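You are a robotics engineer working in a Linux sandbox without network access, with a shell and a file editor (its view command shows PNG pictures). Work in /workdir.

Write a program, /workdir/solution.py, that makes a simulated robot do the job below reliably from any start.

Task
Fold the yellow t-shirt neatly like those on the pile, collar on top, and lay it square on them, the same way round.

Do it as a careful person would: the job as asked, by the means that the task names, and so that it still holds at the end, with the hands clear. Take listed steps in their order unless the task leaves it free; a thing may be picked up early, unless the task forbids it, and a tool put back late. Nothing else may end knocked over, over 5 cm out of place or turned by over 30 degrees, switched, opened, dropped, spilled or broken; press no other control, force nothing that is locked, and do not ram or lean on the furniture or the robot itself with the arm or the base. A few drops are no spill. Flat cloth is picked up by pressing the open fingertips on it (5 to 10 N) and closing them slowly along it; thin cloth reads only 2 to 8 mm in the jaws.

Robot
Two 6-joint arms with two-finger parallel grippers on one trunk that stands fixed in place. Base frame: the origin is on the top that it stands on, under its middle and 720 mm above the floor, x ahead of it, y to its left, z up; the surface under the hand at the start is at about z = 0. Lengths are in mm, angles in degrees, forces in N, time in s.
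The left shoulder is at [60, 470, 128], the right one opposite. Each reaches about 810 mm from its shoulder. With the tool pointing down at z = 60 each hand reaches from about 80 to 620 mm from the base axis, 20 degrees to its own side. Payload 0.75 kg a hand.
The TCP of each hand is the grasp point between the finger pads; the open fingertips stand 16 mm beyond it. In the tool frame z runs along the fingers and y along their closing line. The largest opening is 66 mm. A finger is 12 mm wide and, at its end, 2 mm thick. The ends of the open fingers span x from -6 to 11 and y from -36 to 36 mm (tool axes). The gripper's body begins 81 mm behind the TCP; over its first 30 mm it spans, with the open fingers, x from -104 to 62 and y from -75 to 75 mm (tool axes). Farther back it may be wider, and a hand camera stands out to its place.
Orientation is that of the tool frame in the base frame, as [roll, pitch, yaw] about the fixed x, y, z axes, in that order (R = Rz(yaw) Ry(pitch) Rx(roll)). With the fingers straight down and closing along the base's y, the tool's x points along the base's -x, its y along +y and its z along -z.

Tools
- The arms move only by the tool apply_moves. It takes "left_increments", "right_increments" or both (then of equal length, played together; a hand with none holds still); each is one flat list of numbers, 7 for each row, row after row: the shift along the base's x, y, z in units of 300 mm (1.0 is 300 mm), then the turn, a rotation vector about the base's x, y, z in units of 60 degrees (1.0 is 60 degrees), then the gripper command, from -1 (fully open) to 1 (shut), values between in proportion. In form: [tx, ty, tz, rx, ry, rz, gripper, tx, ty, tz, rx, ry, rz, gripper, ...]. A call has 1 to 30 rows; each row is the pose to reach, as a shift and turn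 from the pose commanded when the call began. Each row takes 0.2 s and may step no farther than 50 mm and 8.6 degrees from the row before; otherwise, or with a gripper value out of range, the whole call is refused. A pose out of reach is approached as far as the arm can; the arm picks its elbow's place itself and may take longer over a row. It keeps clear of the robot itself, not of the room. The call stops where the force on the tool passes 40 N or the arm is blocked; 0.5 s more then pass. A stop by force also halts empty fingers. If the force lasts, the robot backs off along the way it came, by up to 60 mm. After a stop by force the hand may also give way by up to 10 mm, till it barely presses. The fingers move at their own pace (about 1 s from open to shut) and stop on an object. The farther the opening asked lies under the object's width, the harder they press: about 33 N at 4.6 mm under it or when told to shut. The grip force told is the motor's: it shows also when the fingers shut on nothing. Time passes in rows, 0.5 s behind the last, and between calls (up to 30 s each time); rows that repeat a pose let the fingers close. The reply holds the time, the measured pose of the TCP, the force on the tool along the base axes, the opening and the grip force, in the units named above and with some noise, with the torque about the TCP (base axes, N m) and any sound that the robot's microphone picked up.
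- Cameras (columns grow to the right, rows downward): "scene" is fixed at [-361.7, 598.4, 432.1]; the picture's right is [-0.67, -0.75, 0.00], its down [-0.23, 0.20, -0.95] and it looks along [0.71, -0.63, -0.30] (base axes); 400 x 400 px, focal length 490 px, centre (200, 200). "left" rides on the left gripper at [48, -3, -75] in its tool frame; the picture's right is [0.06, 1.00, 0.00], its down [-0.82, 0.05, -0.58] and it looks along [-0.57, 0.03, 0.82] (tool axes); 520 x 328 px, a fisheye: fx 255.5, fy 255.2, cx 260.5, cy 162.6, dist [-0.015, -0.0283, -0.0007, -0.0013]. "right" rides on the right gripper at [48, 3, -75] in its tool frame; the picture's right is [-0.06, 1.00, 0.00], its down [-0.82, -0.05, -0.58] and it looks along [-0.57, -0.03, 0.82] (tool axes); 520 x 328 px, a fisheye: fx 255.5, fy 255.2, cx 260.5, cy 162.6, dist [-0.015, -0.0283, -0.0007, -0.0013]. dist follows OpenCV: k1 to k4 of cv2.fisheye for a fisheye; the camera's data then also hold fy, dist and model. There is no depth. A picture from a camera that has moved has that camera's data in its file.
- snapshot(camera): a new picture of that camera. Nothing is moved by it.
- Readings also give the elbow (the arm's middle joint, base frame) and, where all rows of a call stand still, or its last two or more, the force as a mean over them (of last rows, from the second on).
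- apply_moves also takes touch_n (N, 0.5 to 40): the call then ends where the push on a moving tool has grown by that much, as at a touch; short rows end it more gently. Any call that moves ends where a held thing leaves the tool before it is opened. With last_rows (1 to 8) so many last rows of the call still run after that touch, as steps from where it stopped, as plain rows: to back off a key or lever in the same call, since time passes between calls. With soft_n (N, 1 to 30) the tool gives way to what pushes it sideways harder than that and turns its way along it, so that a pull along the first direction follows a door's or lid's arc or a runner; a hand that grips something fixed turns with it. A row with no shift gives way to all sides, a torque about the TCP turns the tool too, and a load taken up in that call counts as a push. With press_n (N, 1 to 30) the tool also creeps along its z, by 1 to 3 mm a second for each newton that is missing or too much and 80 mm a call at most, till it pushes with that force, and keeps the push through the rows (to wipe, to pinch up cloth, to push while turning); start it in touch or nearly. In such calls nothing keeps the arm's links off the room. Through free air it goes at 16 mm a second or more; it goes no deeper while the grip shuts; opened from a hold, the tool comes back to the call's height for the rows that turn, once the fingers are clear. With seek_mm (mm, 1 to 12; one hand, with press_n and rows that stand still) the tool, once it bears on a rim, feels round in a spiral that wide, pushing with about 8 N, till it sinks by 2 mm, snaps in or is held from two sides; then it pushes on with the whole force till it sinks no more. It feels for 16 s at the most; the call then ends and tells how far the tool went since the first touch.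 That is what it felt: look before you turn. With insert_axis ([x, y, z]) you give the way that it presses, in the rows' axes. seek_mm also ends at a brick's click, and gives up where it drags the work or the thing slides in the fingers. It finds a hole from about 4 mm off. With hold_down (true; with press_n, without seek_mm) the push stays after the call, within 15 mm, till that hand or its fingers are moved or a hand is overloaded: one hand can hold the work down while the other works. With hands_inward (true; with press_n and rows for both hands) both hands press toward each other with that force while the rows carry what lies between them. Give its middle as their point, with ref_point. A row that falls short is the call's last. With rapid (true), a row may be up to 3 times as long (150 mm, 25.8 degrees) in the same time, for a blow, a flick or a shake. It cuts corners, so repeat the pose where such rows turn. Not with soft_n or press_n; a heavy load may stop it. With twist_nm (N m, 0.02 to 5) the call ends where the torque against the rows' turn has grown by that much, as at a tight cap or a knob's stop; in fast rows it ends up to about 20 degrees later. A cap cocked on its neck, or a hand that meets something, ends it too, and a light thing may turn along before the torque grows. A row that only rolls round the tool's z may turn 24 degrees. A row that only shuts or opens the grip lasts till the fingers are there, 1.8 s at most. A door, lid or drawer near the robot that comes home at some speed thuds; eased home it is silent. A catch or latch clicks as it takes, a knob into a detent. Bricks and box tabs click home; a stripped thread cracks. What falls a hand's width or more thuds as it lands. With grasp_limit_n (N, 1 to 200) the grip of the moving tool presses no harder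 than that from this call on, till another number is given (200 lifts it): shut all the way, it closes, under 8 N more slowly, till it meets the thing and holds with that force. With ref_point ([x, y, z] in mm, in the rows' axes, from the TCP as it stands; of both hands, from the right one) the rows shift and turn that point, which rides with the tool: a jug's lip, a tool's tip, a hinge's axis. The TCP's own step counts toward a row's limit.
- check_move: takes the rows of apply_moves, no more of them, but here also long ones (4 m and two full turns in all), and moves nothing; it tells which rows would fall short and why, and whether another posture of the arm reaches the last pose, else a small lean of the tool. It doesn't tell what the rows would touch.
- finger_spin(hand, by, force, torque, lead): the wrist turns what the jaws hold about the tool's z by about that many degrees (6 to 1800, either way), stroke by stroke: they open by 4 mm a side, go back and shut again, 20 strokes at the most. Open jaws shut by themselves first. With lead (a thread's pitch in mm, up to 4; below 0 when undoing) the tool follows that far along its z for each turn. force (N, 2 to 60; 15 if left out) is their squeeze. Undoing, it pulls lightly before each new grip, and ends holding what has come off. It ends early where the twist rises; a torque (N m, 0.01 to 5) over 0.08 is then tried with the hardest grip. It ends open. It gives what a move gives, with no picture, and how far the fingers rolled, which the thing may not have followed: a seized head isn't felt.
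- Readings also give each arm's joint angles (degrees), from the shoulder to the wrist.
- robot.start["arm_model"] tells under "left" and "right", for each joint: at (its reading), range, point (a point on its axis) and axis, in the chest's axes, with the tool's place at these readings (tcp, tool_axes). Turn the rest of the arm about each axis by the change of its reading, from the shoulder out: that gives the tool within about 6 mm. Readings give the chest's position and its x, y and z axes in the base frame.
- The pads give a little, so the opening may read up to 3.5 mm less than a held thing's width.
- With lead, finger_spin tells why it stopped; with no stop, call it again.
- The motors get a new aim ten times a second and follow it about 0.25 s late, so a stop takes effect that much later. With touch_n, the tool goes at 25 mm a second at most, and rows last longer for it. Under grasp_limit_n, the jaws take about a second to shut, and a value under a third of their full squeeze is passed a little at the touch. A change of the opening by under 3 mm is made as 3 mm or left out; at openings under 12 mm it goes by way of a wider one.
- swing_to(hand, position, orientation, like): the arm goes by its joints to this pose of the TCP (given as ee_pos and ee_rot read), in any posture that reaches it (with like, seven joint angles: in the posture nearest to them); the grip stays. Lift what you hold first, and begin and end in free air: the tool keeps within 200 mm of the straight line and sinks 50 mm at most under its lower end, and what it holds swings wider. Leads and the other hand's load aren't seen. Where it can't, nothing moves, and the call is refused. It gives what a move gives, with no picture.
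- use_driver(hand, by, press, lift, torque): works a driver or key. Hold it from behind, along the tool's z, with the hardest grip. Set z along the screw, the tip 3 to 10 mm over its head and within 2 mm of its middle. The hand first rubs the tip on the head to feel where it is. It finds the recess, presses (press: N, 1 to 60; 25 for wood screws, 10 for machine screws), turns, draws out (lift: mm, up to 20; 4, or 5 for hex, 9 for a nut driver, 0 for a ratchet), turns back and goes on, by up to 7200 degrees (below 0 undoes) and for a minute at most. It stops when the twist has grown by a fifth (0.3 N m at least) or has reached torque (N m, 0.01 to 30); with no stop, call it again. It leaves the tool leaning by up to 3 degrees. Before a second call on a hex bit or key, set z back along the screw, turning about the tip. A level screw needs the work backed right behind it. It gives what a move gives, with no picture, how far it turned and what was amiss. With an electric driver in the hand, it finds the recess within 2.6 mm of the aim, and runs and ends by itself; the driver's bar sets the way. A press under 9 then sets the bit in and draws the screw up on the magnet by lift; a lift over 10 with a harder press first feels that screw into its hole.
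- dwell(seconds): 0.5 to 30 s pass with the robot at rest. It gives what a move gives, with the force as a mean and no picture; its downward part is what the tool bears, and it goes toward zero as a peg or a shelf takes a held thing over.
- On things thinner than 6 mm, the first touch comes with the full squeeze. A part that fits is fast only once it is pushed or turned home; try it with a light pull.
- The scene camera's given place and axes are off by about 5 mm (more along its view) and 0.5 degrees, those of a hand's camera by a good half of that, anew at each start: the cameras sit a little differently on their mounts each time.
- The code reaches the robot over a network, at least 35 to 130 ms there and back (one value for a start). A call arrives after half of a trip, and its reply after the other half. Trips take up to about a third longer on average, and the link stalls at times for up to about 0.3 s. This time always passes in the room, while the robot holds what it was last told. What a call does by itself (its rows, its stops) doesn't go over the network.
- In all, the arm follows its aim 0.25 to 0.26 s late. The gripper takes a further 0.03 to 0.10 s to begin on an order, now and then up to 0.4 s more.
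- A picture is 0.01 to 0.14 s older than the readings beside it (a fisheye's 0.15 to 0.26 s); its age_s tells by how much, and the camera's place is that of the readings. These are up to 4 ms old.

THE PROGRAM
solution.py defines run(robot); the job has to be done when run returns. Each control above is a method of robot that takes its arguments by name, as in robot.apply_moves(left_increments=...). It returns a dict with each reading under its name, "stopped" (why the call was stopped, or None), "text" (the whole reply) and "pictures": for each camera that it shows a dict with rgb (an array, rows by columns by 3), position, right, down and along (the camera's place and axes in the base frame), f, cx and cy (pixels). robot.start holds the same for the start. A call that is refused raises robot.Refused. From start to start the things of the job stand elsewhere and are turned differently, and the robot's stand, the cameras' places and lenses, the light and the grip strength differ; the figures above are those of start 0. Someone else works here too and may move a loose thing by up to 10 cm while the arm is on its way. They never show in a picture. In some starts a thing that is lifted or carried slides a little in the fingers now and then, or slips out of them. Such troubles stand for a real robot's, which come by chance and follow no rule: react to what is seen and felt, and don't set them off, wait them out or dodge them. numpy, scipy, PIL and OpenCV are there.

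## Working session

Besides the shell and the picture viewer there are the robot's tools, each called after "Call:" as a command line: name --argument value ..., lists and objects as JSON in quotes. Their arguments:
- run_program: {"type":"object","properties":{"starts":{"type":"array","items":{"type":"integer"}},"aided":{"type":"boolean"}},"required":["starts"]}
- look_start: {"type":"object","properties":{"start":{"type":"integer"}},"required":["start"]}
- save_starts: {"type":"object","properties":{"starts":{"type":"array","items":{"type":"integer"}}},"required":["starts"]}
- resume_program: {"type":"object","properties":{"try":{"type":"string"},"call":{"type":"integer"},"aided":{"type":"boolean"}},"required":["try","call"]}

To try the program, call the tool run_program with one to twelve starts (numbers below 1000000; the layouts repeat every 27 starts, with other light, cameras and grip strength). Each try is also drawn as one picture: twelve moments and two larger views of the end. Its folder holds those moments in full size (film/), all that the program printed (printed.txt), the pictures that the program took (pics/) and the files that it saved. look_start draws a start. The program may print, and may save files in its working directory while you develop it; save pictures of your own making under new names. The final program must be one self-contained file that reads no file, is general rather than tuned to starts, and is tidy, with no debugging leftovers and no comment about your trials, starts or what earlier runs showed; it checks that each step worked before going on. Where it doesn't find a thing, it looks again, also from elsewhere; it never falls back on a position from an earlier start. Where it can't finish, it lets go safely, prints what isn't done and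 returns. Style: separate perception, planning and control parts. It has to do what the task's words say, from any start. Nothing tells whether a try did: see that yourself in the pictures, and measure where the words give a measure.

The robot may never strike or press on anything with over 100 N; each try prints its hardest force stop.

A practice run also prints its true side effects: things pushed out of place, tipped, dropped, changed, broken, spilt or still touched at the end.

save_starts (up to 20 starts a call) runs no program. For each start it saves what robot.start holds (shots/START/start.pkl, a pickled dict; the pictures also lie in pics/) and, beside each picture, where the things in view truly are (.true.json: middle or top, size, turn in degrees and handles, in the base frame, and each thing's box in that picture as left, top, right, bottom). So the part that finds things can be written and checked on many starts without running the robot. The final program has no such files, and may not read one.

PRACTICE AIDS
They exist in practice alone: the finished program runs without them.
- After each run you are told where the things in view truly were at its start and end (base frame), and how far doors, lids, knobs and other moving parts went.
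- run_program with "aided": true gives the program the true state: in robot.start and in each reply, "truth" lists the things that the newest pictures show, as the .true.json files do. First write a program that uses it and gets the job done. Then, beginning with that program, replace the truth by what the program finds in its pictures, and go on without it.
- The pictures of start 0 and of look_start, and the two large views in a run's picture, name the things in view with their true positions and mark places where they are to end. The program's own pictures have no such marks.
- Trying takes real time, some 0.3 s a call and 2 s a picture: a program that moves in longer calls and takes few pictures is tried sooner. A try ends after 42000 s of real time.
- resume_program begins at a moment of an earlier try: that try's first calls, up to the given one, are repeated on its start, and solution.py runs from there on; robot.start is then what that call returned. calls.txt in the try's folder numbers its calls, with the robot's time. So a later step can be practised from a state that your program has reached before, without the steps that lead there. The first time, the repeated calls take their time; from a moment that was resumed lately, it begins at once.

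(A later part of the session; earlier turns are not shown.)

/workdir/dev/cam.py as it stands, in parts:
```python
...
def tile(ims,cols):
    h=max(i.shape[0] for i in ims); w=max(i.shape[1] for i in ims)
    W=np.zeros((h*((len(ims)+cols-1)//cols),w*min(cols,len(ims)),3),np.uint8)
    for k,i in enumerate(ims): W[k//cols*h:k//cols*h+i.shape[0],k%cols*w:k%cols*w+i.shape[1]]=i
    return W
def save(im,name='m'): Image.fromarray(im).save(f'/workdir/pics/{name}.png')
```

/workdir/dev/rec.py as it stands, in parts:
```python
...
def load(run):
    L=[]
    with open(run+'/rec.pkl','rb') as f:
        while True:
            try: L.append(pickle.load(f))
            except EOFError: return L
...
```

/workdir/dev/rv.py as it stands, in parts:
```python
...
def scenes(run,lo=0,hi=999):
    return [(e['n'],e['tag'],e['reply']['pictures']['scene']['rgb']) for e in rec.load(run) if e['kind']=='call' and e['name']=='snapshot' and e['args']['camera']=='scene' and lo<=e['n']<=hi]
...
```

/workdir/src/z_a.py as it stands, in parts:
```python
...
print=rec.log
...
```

View /workdir/pics/a.png

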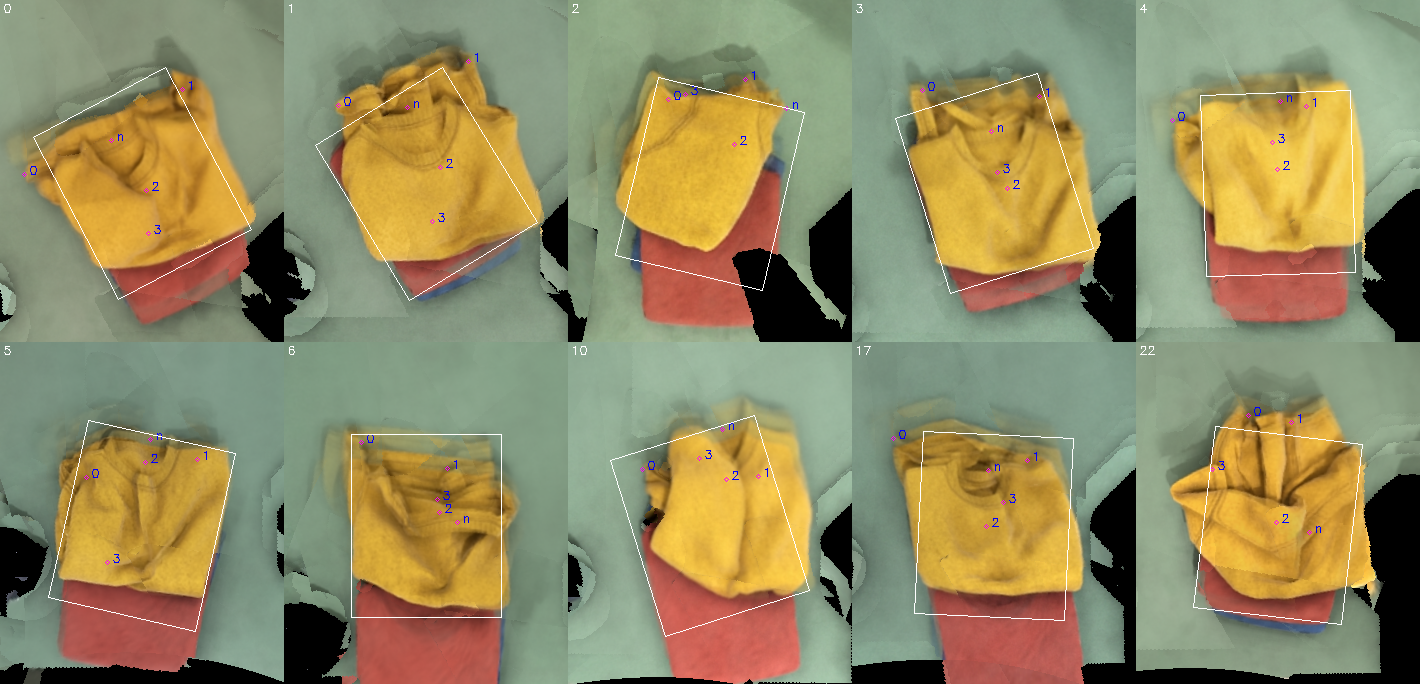

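View /workdir/pics/b.png

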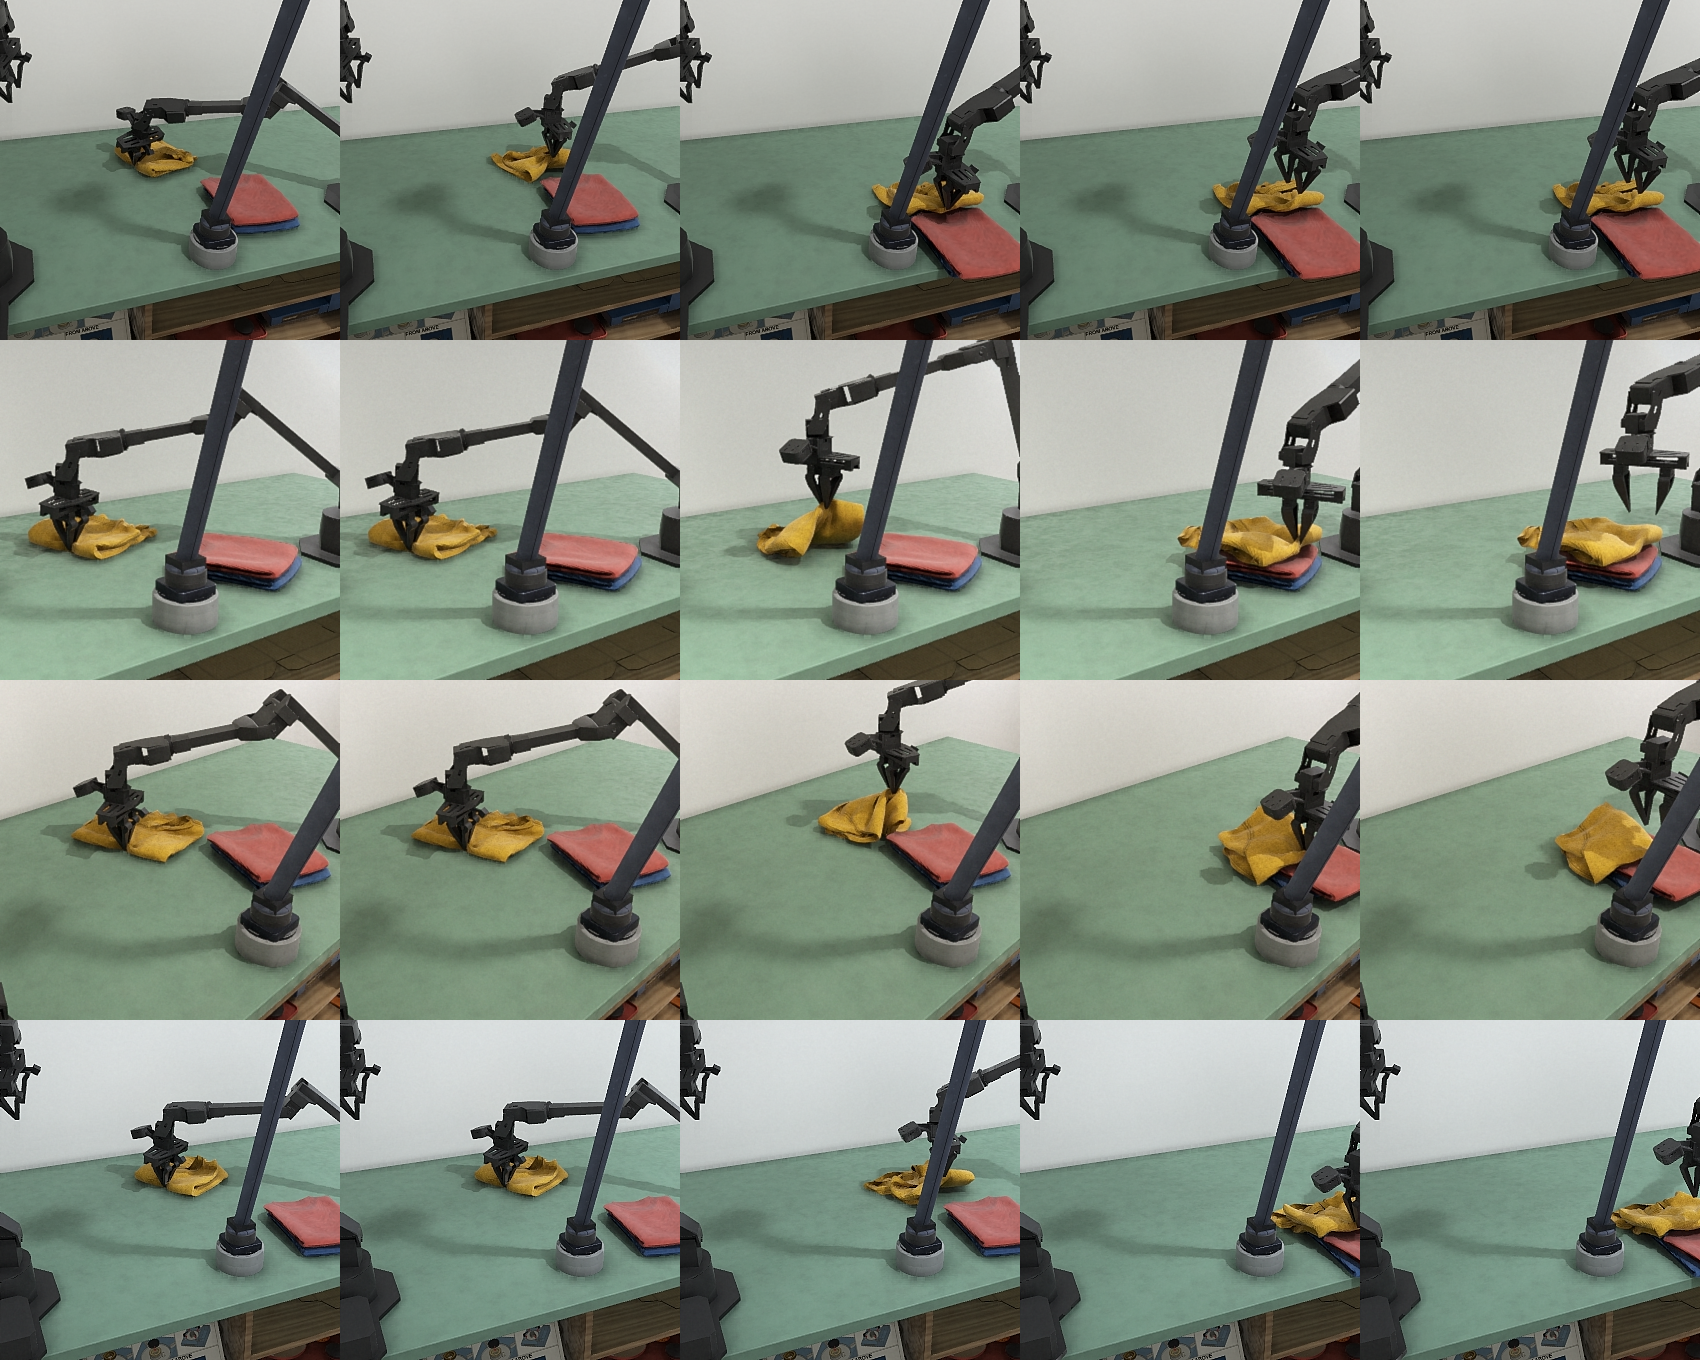

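```bash
cd /workdir/dev && python3 -c "
from rv import *
ims=[]
for s in (2,22,6,17):
    S=[x for x in scenes(f'../runs/019_start{s}') if x[1]=='lay_by_hem']
    ims+=[x[2][:330,:330] for x in S[-6:-1]]
save(tile(ims,5),'a')
import pickle,json
P=[]
for i in range(27):
    import glob
    T=[t for f in glob.glob(f'/workdir/shots/{i}/pics/*.true.json') for t in (lambda j:j if isinstance(j,list) else j.get('things',[]))(json.load(open(f)))]
    T=[t for t in T if t['name'].startswith('folded')]
    if T: t=max(T,key=lambda t:t['centre'][2]); P.append((i,*map(round,t['centre'][:2]),round(t.get('yaw',t.get('turn',0))+90)))
print(sorted(P,key=lambda p:p[1]))
"; for s in 6 17 1 10; do grep -A8 'STEP fold_half' ../runs/019_start$s/log.txt | grep -o ' w[0-9.]*' | tr '\n' ' '; echo; done
```

```text
[(21, 53, -247, -7), (17, 59, -225, -5), (22, 70, -258, -9), (10, 78, -207, 17), (25, 79, -225, 3), (19, 84, -214, 3), (7, 96, -243, -3), (20, 111, -218, -16), (13, 114, -205, -15), (26, 117, -207, 29), (11, 122, -217, 20), (1, 124, -203, 31), (24, 129, -215, -13), (18, 132, -219, 7), (4, 136, -240, 1), (23, 141, -254, 5), (3, 142, -238, 18), (6, 144, -160, -3), (0, 153, -220, 28), (8, 153, -246, 1), (12, 153, -246, -9), (9, 155, -223, -11), (16, 161, -203, 5), (2, 171, -217, -14), (15, 180, -246, -11)]
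 w45.8  w46.3  w3.5  w3.9  w3.2  w3.8  w3.2  w3.8  w45.9  w45.6  w 
 w45.6  w45.6  w1.9  w3.1  w1.9  w3.1  w1.9  w2.8  w1.9  w2.8  w45.6  w45.9 
 w45.8  w46.0  w2.1  w3.3  w2.1  w3.3  w2.1  w3.3  w1.9  w3.3  w45.8  w45.4 
 w45.4  w45.8  w3.8  w2.2  w3.8  w2.2  w3.8  w2.2  w3.8  w2.2  w45.6  w45.6 
```

View /workdir/pics/a.png

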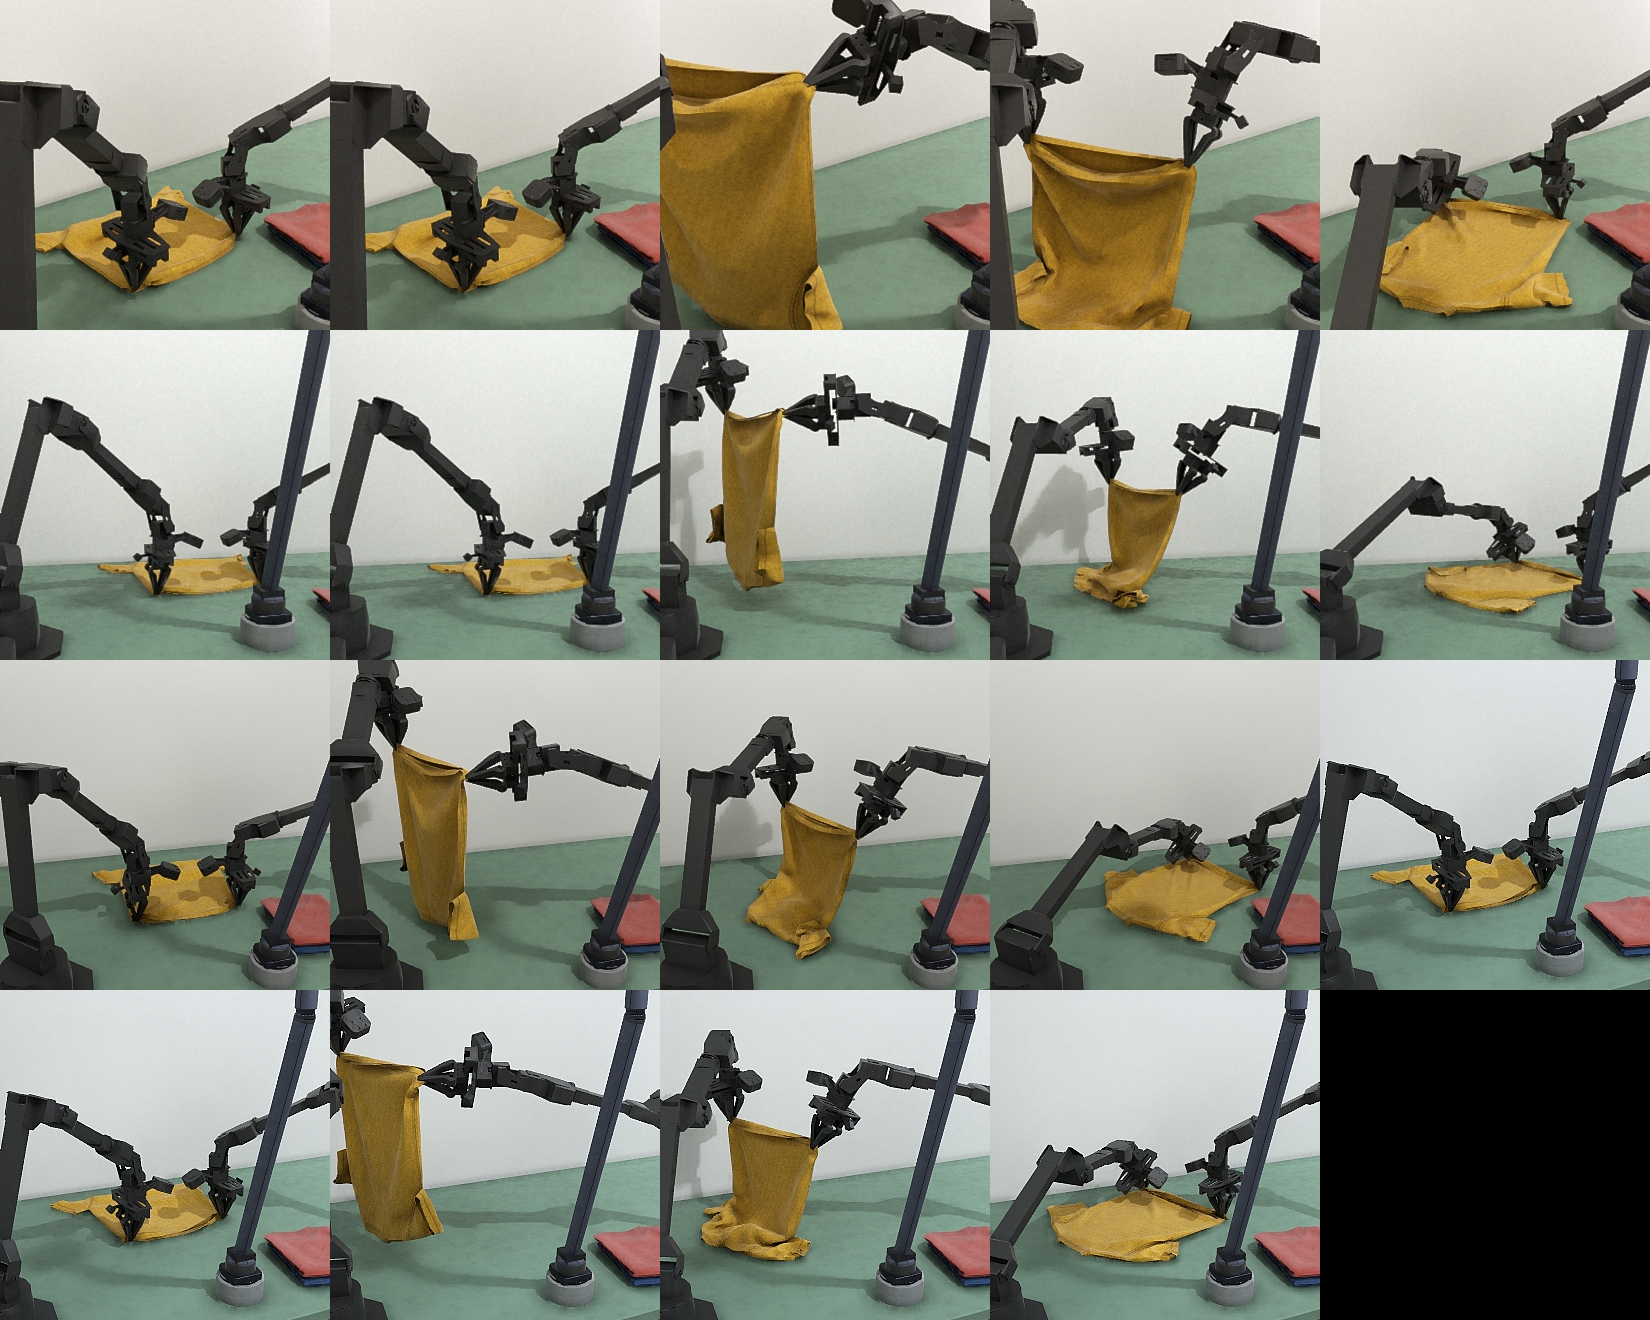

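```bash
cd /workdir && wc -l src/*.py dev/*.py && cat src/a_geometry.py
```

```text
   164 src/a_geometry.py
   380 src/b_perception.py
   113 src/c_shape.py
   321 src/d_planning.py
   194 src/e_control.py
   159 src/f_job.py
    82 src/z_a.py
    75 dev/ba.py
     5 dev/build.py
    48 dev/cam.py
  1331 dev/core.py
    43 dev/dry.py
     8 dev/ed.py
    50 dev/exp13.py
    41 dev/fitm.py
    38 dev/fitm2.py
    34 dev/fric.py
    20 dev/kin.py
   100 dev/lib0.py
   131 dev/mo.py
    28 dev/mock.py
    16 dev/mont.py
    13 dev/ov.py
    38 dev/rec.py
    90 dev/rv.py
    68 dev/sim.py
    35 dev/t1.py
    30 dev/views.py
  3655 total
"""Fold the yellow t-shirt like those on the pile and lay it square on them.

The shirt is drawn out of its heap, spread face down, folded at both sides and
in half, and carried to the pile. After every step the hands let go and their
cameras look at the result. Lengths are in mm and angles in degrees.
"""
import itertools
from collections import namedtuple

import cv2
import numpy as np
from scipy import ndimage
from scipy.optimize import least_squares
from scipy.spatial.transform import Rotation


class Setback(Exception):
    """A step did not work."""


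class Unreachable(Setback):
    """A step cannot be done from where things lie; nothing has moved."""


# ---------------------------------------------------------------------------
# Geometry and kinematics
# ---------------------------------------------------------------------------

HANDS = ("left", "right")
SIDE = {"left": 1, "right": -1}
SHOULDER = {hand: np.array([60.0, 470.0 * SIDE[hand], 128.0]) for hand in HANDS}
UPPER_ARM = np.array([59.5, 0.0, 300.0])
FOREARM = 300.0
WRIST_TO_TIP = 215.7
TCP_TO_TIP = 16.0
FULL_OPENING = 66.0
JOINT_LOW = np.array([-170.0, -100.0, 28.0, -160.0, 12.0, -172.0])
JOINT_HIGH = np.array([170.0, 68.0, 172.0, 160.0, 123.0, 172.0])
UP = np.array([0.0, 0.0, 1.0])

Links = namedtuple("Links", "elbow wrist tip tool roll_axis pitch_axis")


def unit(angle):
    angle = np.radians(angle)
    return np.stack([np.cos(angle), np.sin(angle)], -1)


def heading(vector):
    vector = np.asarray(vector)
    return np.degrees(np.arctan2(vector[..., 1], vector[..., 0]))


def length(vector):
    return np.linalg.norm(vector, axis=-1)


def wrap(angle):
    return (angle + 180.0) % 360.0 - 180.0


def at_height(xy, z):
    xy = np.asarray(xy, float)
    return np.concatenate([xy, np.broadcast_to(z, xy.shape[:-1])[..., None]], -1)


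def rotation(vector):
    vector = np.asarray(vector, float)
    matrices = Rotation.from_rotvec(vector.reshape(-1, 3), degrees=True).as_matrix()
    return matrices.reshape(vector.shape + (3,))


def rotation_between(start, end):
    turn = end @ np.swapaxes(start, -1, -2)
    vectors = Rotation.from_matrix(turn.reshape(-1, 3, 3)).as_rotvec(degrees=True)
    return vectors.reshape(turn.shape[:-1])


def rot_y(angle):
    return rotation(np.multiply.outer(angle, [0.0, 1.0, 0.0]))


def rot_z(angle):
    return rotation(np.multiply.outer(angle, UP))


def tool_axes(yaw, lean):
    """Fingers down and closing across `yaw`, then tipped along the 2-vector `lean`."""
    return rotation(np.cross(at_height(lean, 0.0), UP)) @ rot_z(yaw) @ rot_y(180.0)


def outward(hand, points):
    """Heading from the hand's shoulder to the points."""
    return heading(np.asarray(points)[..., :2] - SHOULDER[hand][:2])


def resample(corners, spacing):
    """Evenly spaced points along a closed polygon."""
    ring = np.vstack([corners, corners[:1]])
    way = np.r_[0.0, np.cumsum(length(np.diff(ring, axis=0)))]
    steps = np.arange(0.0, way[-1], spacing)
    return np.stack([np.interp(steps, way, column) for column in ring.T], -1)


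def forward(hand, joints):
    q = np.moveaxis(np.asarray(joints, float), -1, 0)
    upper = rot_z(q[0]) @ rot_y(q[1])
    fore = upper @ rot_y(q[2])
    rolled = fore @ rot_z(q[3])
    tool = rolled @ rot_y(q[4]) @ rot_z(q[5])
    elbow = SHOULDER[hand] + upper @ UPPER_ARM
    wrist = elbow + FOREARM * fore[..., 2]
    tip = wrist + WRIST_TO_TIP * tool[..., 2]
    return Links(elbow, wrist, tip, tool, fore[..., 2], rolled[..., 1])


def inverse(hand, tip, tool):
    """Elbow-up joint angles for a fingertip pose; out of reach, the arm comes out straight."""
    wrist = tip - WRIST_TO_TIP * tool[..., 2] - SHOULDER[hand]
    upper = length(UPPER_ARM)
    cosine = (length(wrist) ** 2 - upper ** 2 - FOREARM ** 2) / (2 * upper * FOREARM)
    bend = np.arccos(np.clip(cosine, -1.0, 1.0))
    crank = np.arctan2(UPPER_ARM[0], UPPER_ARM[2])
    shoulder = np.degrees(np.arctan2(length(wrist[..., :2]), wrist[..., 2]) - crank
                          - np.arctan2(FOREARM * np.sin(bend), upper + FOREARM * np.cos(bend)))
    waist, elbow = heading(wrist), np.degrees(bend + crank)
    rest = np.swapaxes(rot_z(waist) @ rot_y(shoulder + elbow), -1, -2) @ tool
    pitch = np.degrees(np.arccos(np.clip(rest[..., 2, 2], -1.0, 1.0)))
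    spin = np.degrees(np.arctan2(rest[..., 2, 1], -rest[..., 2, 0]))
    return np.stack([waist, shoulder, elbow, heading(rest[..., 2]), pitch, spin], -1)


def joint_margin(joints):
    return np.minimum(joints - JOINT_LOW, JOINT_HIGH - joints).min(-1)


class Arm:
    """Relates an arm's joint readings to where its fingertips and camera truly are."""

    # Joint offsets, shift of the base, turn and shift of the camera on its mount.
    SPREAD = np.array([1, 1, 1, 3, 3, 3, 3, 3, 3, 0.3, 0.3, 0.3, 3, 3, 3], float)
    WRIST_DROOP = 0.5

    def __init__(self, hand):
        self.hand = hand
        self.errors = np.zeros(len(self.SPREAD))

    def droop(self, joints):
        links = forward(self.hand, joints)
        torque = np.cross(UP, links.tool[..., 2]) * self.WRIST_DROOP
        droop = np.zeros(np.shape(joints))
        droop[..., 3] = (torque * links.roll_axis).sum(-1)
        droop[..., 4] = (torque * links.pitch_axis).sum(-1)
        return droop

    def links(self, joints, errors=None):
        errors = self.errors if errors is None else errors
        links = forward(self.hand, joints + errors[..., :6] + self.droop(joints))
        return links._replace(tip=links.tip + errors[..., 6:9])

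    def joints(self, tip, tool):
        joints = inverse(self.hand, tip - self.errors[6:9], tool)
        return joints - self.errors[:6] - self.droop(joints)
```

```bash
cd /workdir && cat src/b_perception.py
```

```text
# ---------------------------------------------------------------------------
# Perception: pictures, calibration and the top view
# ---------------------------------------------------------------------------

CELL = 2.5
FINGERFUL = 480.0
LEAST_SIDE_ROOM = 600.0
GRID_ORIGIN = np.array([-220.0, -640.0])
GRID = GRID_ORIGIN + CELL * np.moveaxis(np.indices((420, 512)), 0, -1)


def to_cells(xy):
    return (np.asarray(xy) - GRID_ORIGIN) / CELL


def lookup(image, cells):
    cells = np.asarray(cells, float)
    values = ndimage.map_coordinates(image, cells.reshape(-1, 2).T, order=1, mode="nearest")
    return values.reshape(cells.shape[:-1])


def signed_distance(mask):
    """Distance in cells from the mask's border, negative inside."""
    return np.where(mask, 0.5 - ndimage.distance_transform_edt(mask),
                    ndimage.distance_transform_edt(~mask) - 0.5)


def largest_patch(mask):
    labels, count = ndimage.label(ndimage.binary_opening(mask))
    if not count:
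        return np.zeros_like(mask)
    return ndimage.binary_fill_holes(labels == np.bincount(labels.ravel())[1:].argmax() + 1)


def border(mask):
    contours, _ = cv2.findContours(mask.astype(np.uint8), cv2.RETR_EXTERNAL, cv2.CHAIN_APPROX_NONE)
    return GRID_ORIGIN + CELL * max(contours, key=len)[:, 0, ::-1]


def blur(image, sigma):
    return cv2.GaussianBlur(image.astype(np.float32), (0, 0), sigma)


def detail(image, valid, fine, coarse):
    """Band-pass filter that ignores what lies outside `valid`."""
    def smooth(sigma):
        return blur(image * valid, sigma) / (blur(valid, sigma) + 1e-4)
    return (smooth(fine) - smooth(coarse)) * valid


class View:
    """A picture of a hand's camera, sorted by colour, with the camera's pose."""

    # Turn and shift of the camera that the arm's model does not explain.
    SPREAD = np.array([0.3, 0.3, 0.3, 2.5, 2.5, 2.5])

    def __init__(self, arm, picture, joints):
        self.arm, self.picture, self.joints = arm, picture, joints
        read = forward(arm.hand, joints)
        self.mount_place = (np.asarray(picture["position"]) - read.tip) @ read.tool
        self.mount_axes = np.array([picture[k] for k in ("right", "down", "along")]) @ read.tool
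        self.play = np.zeros(len(self.SPREAD))
        self.sort_colours(np.asarray(picture["rgb"]))

    def sort_colours(self, rgb):
        logs = np.log(blur(rgb, 0.7) + 6.0)
        chroma = logs[..., [0, 2]] - logs[..., [1]]
        dark = logs.max(-1) < np.log(70.0)
        fingers = dark & (logs.max(-1) > np.log(30.0))
        if fingers.any():
            chroma -= np.median(chroma[fingers], 0)
        red, blue = chroma[..., 0], chroma[..., 1]
        grey = ndimage.binary_opening((length(chroma) < 0.11) | (dark & (blue > -0.4)), iterations=2)
        self.open = ~ndimage.binary_dilation(grey, iterations=3)
        self.yellow = (blue < -0.45) & (red > -0.05) & (red < -blue)
        self.table = ndimage.binary_erosion((red < -0.09) & (blue > -0.35) & ~dark, iterations=2)
        self.coloured = (red > 0.27) & ~self.yellow & (blue > -0.45)
        self.brightness = np.log(rgb[..., :2].mean(-1) + 6.0)

    def pose(self, change=None):
        """The camera's place and axes, for any changes to the arm's errors and the play."""
        values = np.r_[self.arm.errors, self.play] + (0.0 if change is None else change)
        links = self.arm.links(self.joints, values[..., :15])
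        offset = links.tool @ (self.mount_place + values[..., 12:15])[..., None]
        turn = rotation(values[..., 15:18]) @ links.tool @ rotation(values[..., 9:12])
        return links.tip + offset[..., 0] + values[..., 18:], self.mount_axes @ np.swapaxes(turn, -1, -2)

    def doubt(self):
        """How far the play may be from nothing; wider for a view that has proved to be far off."""
        return self.SPREAD * max(1.0, (length(self.play / self.SPREAD) / 2.5) ** 2)

    def rays(self, points):
        place, axes = self.pose()
        return (points - place) @ axes.T

    def ground(self, rays):
        """Where rays meet the table, and how that depends on the pose's parameters."""
        step = 0.01
        place, axes = self.pose(np.vstack([np.zeros(21), step * np.eye(21)]))
        way = rays @ axes
        spots = place[:, None, :2] - way[..., :2] * place[:, None, 2:] / way[..., 2:]
        return spots[0], np.moveaxis(spots[1:] - spots[0], 0, -1) / step

    def sample(self, points, *images):
        """The images' values where a grid of points shows; zero outside the picture."""
        lens, rays = self.picture, self.rays(points)
        radius = length(rays[..., :2]) + 1e-9
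        angle = np.arctan2(radius, rays[..., 2])
        bent = angle * np.polyval(np.r_[np.asarray(lens["dist"])[::-1], 1.0], angle ** 2)
        scale = np.where(angle < 1.1, bent, 100.0) / radius
        columns = (lens["cx"] + lens["f"] * scale * rays[..., 0]).astype(np.float32)
        rows = (lens["cy"] + lens["fy"] * scale * rays[..., 1]).astype(np.float32)
        return [cv2.remap(image.astype(np.float32), columns, rows, cv2.INTER_LINEAR) for image in images]

    def weight(self, points):
        """How well the points are seen: most from near by and from straight above."""
        way = self.pose()[0] - points
        return (way[..., 2] / length(way)) ** 4 * (400.0 / length(way)) ** 2

    def texture(self):
        """The table's mottling seen from above, and where it is seen."""
        image, table = self.sample(at_height(GRID, 0.0), blur(self.brightness, 0.7), self.table)
        valid = (table > 0.99).astype(np.float32)
        grain = detail(image, valid, 1.0, 5.0)
        if valid.any():
            grain /= 1.5 * np.median(np.abs(grain[valid > 0])) + 1e-9
        energy = blur(np.minimum(grain ** 2, 100.0), 3.5)
        return (grain / np.sqrt(1.0 + energy ** 2 / 4)).astype(np.float32), valid


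def match_textures(first, second, search, half=18, spacing=26):
    """Table points of the first texture, and where the second one shows them."""
    size = 2 * half + 1
    usable = (cv2.blur(first[1], (size, size)) > 0.9) & (cv2.blur(second[1], (size, size)) > 0.6)
    padded = np.pad(second[0], search + half)
    pairs = []
    for row, column in np.argwhere(usable[half:-half:spacing, half:-half:spacing]) * spacing + half:
        patch = first[0][row - half:row + half + 1, column - half:column + half + 1]
        window = padded[row:row + size + 2 * search, column:column + size + 2 * search]
        scores = cv2.matchTemplate(window, patch, cv2.TM_CCOEFF_NORMED)
        _, best, _, (j, i) = cv2.minMaxLoc(scores)
        if best > 0.5 and 0 < min(i, j) and max(i, j) < 2 * search:
            before, after = scores[[i - 1, i], [j, j - 1]], scores[[i + 1, i], [j, j + 1]]
            peak = [i, j] + 0.5 * (before - after) / (before + after - 2 * best - 1e-6)
            pairs.append([[row, column], peak + [row - search, column - search]])
    pairs = np.array(pairs, np.float32).reshape(-1, 2, 2)
    if len(pairs) < 5:
        return None
    _, agree = cv2.estimateAffine2D(pairs[:, 0].copy(), pairs[:, 1].copy(), ransacReprojThreshold=2.5)
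    if agree is None or agree.sum() < 5:
        return None
    return at_height(GRID_ORIGIN + CELL * pairs[agree[:, 0] > 0].transpose(1, 0, 2), 0.0)


def robust_rows(misfit, slope, scale):
    """Weighted rows of a least-squares problem in which points that fit badly count little."""
    weight = 0.5 / np.sqrt(1.0 + (length(misfit) / scale) ** 2)
    return (misfit * weight[:, None]).ravel(), (slope * weight[:, None, None]).reshape(misfit.size, -1)


def calibrate(arms, views):
    """Find the arms' errors from how the table's mottling lines up between the views."""
    owners = [(arms[hand], "errors") for hand in HANDS] + [(view, "play") for view in views]
    ends = np.cumsum([len(owner.SPREAD) for owner, _ in owners])
    slots = np.split(np.arange(ends[-1]), ends[:-1])
    columns = [np.r_[slots[HANDS.index(view.arm.hand)], slot] for view, slot in zip(views, slots[2:])]
    for search in (36, 12, 4):
        textures = [view.texture() for view in views]
        ties = []
        for i, j in itertools.combinations(range(len(views)), 2):
            points = match_textures(textures[i], textures[j], search)
            if points is not None:
                ties.append((i, views[i].rays(points[0]), j, views[j].rays(points[1])))
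        for scale in (30.0, 8.0, 2.0):
            values = np.concatenate([getattr(*owner) for owner in owners])
            doubt = np.concatenate([Arm.SPREAD] * 2 + [view.doubt() for view in views])
            normal, gradient = np.diag(doubt ** -2.0), values / doubt ** 2
            for i, rays_i, j, rays_j in ties:
                (spots_i, slope_i), (spots_j, slope_j) = views[i].ground(rays_i), views[j].ground(rays_j)
                slope = np.zeros(spots_i.shape + values.shape)
                slope[..., columns[i]] += slope_i
                slope[..., columns[j]] -= slope_j
                misfit, slope = robust_rows(spots_i - spots_j, slope, scale)
                normal += slope.T @ slope
                gradient += slope.T @ misfit
            values -= np.linalg.solve(normal, gradient)
            for owner, slot in zip(owners, slots):
                setattr(*owner, values[slot])
    if len(ties) < len(views):
        raise Setback("the cameras' views of the table do not line up")


def table_texture(views):
    """The table's mottling from all views, as a reference for later ones."""
    grains, valids = zip(*(view.texture() for view in views))
    weights = np.array([valid * view.weight(at_height(GRID, 0.0)) for valid, view in zip(valids, views)])
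    grain = (weights * grains).sum(0) / (weights.sum(0) + 1e-6)
    return grain.astype(np.float32), (weights.sum(0) > 0.02).astype(np.float32)


def register(view, reference):
    """Refine a view's pose against the table's mottling."""
    points = match_textures(view.texture(), reference, 12, spacing=13)
    if points is None:
        return
    rays = view.rays(points[0])
    for scale in (8.0, 2.0, 2.0):
        spots, slope = view.ground(rays)
        misfit, slope = robust_rows(spots - points[1, :, :2], slope[..., 15:], scale)
        view.play = view.play - np.linalg.solve(slope.T @ slope + np.diag(view.doubt() ** -2.0),
                                                slope.T @ misfit + view.play / view.doubt() ** 2)


def vote(views, colour, points):
    """The share of the views that show a colour at a grid of points, and their total weight."""
    votes, total = 0.0, 0.0
    for view in views:
        shown, visible = view.sample(points, getattr(view, colour), view.open)
        weight = view.weight(points) * (visible > 0.99)
        votes, total = votes + weight * shown, total + weight
    return votes / (total + 1e-9), total


class Outline:
    """The yellow shirt seen from above, taken to lie at a given height."""

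    SWEEP = 20.0

    def __init__(self, views, height):
        self.views, self.height = views, height
        share, weight = vote(views, "yellow", at_height(GRID, height))
        seen = weight > 0.04
        nearest_seen = ndimage.distance_transform_edt(~seen, return_distances=False, return_indices=True)
        self.mask = largest_patch(blur((share > 0.65)[tuple(nearest_seen)], 1.0) > 0.5)
        if (self.mask & seen).sum() * CELL ** 2 < 5000:
            raise Setback("the yellow shirt is not in view")
        self.field = CELL * signed_distance(self.mask)
        self.points = resample(border(self.mask), 4.0)
        self.centre = GRID[self.mask].mean(0)
        self.area = self.mask.sum() * CELL ** 2
        self.poorly_seen = (lookup(weight, to_cells(self.points)) < 0.4).mean()

    def distance(self, xy):
        return lookup(self.field, to_cells(xy))

    def corners(self, reach=45.0):
        """The outline's corners, sharpest first, as (point, inward heading, opening angle)."""
        steps = int(reach / 4.0)
        before = np.roll(self.points, steps, 0) - self.points
        after = np.roll(self.points, -steps, 0) - self.points
        angle = np.abs(wrap(heading(before) - heading(after)))
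        inward = heading(before / length(before)[:, None] + after / length(after)[:, None])
        angle[self.distance(self.points + 8.0 * unit(inward)) > 0] = 180.0
        sharpest = angle <= ndimage.minimum_filter1d(angle, steps + 1, mode="wrap")
        found = sorted(np.flatnonzero(sharpest & (angle < 140)), key=lambda i: angle[i])
        return [Corner(self.points[i], inward[i], angle[i]) for i in found]

    def spot(self, point, inward):
        return pinch_spot(lambda xy: self.distance(xy) < 0, point, inward)

    def grip(self, corner):
        """A pinch that closes across the tip of a corner."""
        return Grip(self.spot(corner.point, corner.inward), corner.inward, corner.inward + 90.0)

    def edge_grip(self, corner, closing, thickness=0.0):
        """A pinch near a corner that sweeps the cloth's edge along `closing` against the inner finger."""
        return Grip(self.spot(corner.point, corner.inward), corner.inward, closing, Outline.SWEEP, thickness)

    def outermost(self, toward, among=slice(None)):
        """The corner that stands out farthest along a heading, among some of the outline's points."""
        points = self.points[among]
        return Corner(points[np.argmax(points @ unit(toward))], toward + 180.0)

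    def shift_in(self, view, fingers, grip):
        """How far from its place in this outline a view from just above shows the spot to pinch."""
        def is_cloth(xy):
            return view.sample(at_height(xy, self.height), view.yellow & ~fingers)[0] > 0.5

        shift = pinch_spot(is_cloth, grip.point, grip.inward) - self.spot(grip.point, grip.inward)
        if length(shift) > 25.0:
            raise Setback("the shirt is no longer where it was seen")
        return shift


Corner = namedtuple("Corner", "point inward angle", defaults=(90.0,))


class Grip(namedtuple("Grip", "point inward closing sweep thickness", defaults=(0.0, 0.0))):
    """A pinch at `point`; the fingers close along `closing` while the hand moves that way by `sweep`."""

    @property
    def held(self):
        return self.point + self.sweep * unit(self.closing)


def pinch_spot(is_cloth, point, inward, radius=60.0, step=1.25):
    """The middle of the fingerful of cloth near `point` that stands out farthest against `inward`."""
    steps = np.arange(-radius, radius + step, step)
    patch = np.stack(np.meshgrid(steps, steps, indexing="ij"), -1)
    cloth = patch[ndimage.binary_opening(is_cloth(point + patch), iterations=2)]
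    count = int(FINGERFUL / step ** 2)
    if len(cloth) < 2 * count:
        raise Setback("the shirt is not where it was expected")
    depth = cloth @ unit(inward) + (cloth @ unit(inward + 90.0)) ** 2 / 150.0
    return point + cloth[np.argsort(depth)[:count]].mean(0)


class Box(namedtuple("Box", "centre heading width length")):
    """A rectangle on the table; its length runs along `heading`."""

    @classmethod
    def around(cls, points, near_heading):
        angle = cv2.minAreaRect(points.astype(np.float32))[2]
        angle = near_heading + (angle - near_heading + 45.0) % 90.0 - 45.0
        axes = unit(np.array([angle - 90.0, angle]))
        low, high = (points @ axes.T).min(0), (points @ axes.T).max(0)
        return cls((low + high) / 2 @ axes, angle, *(high - low))

    def place(self, local):
        return self.centre + np.asarray(local) @ unit(np.array([self.heading - 90.0, self.heading]))

    def local(self, xy):
        return (xy - self.centre) @ unit(np.array([self.heading - 90.0, self.heading])).T

    def distance(self, xy):
        beyond = np.abs(self.local(xy)) - [self.width / 2, self.length / 2]
        return length(np.maximum(beyond, 0.0)) + np.minimum(beyond.max(-1), 0.0)


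def neckline_strength(views, colour, top, toward, height):
    """How clearly the dark seam of a front neckline shows below the collar's top at `top`."""
    frame = Box(top, toward, 0.0, 0.0)
    patch = at_height(frame.place(np.moveaxis(np.mgrid[-90:91:2.0, -120:21:2.0], 0, -1)), height)
    grain, total = 0.0, 1e-6
    for view in views:
        image, valid = view.sample(patch, view.brightness, getattr(view, colour) & view.open)
        valid = ndimage.binary_erosion(valid > 0.99, iterations=2)
        weight = valid * view.weight(patch) ** 2
        grain, total = grain + weight * detail(image, valid, 1.0, 4.0), total + weight
    across = np.arange(-44.0, 45.0, 2.0)
    curve = np.stack([across + 90.0, 58.0 + 42.0 * np.abs(across / 58.0) ** 2.6], -1)
    shifts = np.moveaxis(np.mgrid[-10:11:2.0, -12:13:2.0], 0, -1).reshape(-1, 1, 2)
    darkness = -lookup(grain / total, (curve + shifts) / 2.0)
    return np.percentile(darkness, 35, axis=1).max()


def collar_box(views, colour, points, height):
    """The rectangle round a folded shirt, headed to the end where its neckline shows."""
    boxes = [Box.around(points, angle) for angle in (0.0, 90.0, 180.0, -90.0)]
    strengths = [neckline_strength(views, colour, box.place([0.0, box.length / 2]), box.heading, height)
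                 for box in boxes]
    return boxes[int(np.argmax(strengths))], max(strengths)


def find_pile(views):
    """The top shirt of the pile as a Box headed to its collar, and the pile's height."""
    share, weight = vote(views, "coloured", at_height(GRID, 30.0))
    patch = largest_patch((share > 0.5) & (weight > 0.05))
    if patch.sum() * CELL ** 2 < 15000:
        raise Setback("the pile is not in view")
    around = ndimage.find_objects(ndimage.binary_dilation(patch, iterations=20).astype(int))[0]

    def disagreement(height):
        share, weight = vote(views, "coloured", at_height(GRID[around], height))
        return (share * (1 - share) * (weight > 0.05)).sum()

    height = min(np.arange(10.0, 100.0, 3.0), key=disagreement)
    share, weight = vote(views, "coloured", at_height(GRID, height))
    points = resample(border(largest_patch((share > 0.6) & (weight > 0.05))), 4.0)
    return collar_box(views, "coloured", points, height + 10.0)[0], height + 10.0


def find_walls(views):
    """The table's far and side edges, as outward normals and their distances from the origin."""
    count = sum(view.sample(at_height(GRID, 0.0), view.table)[0] > 0.9 for view in views)
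    hull = cv2.convexHull(border(largest_patch(count >= 2)).astype(np.float32))[:, 0]
    normals = unit(np.arange(-90.0, 91.0, 2.0))
    return normals, np.maximum((hull @ normals.T).max(0), LEAST_SIDE_ROOM * np.abs(normals[:, 1]))
```

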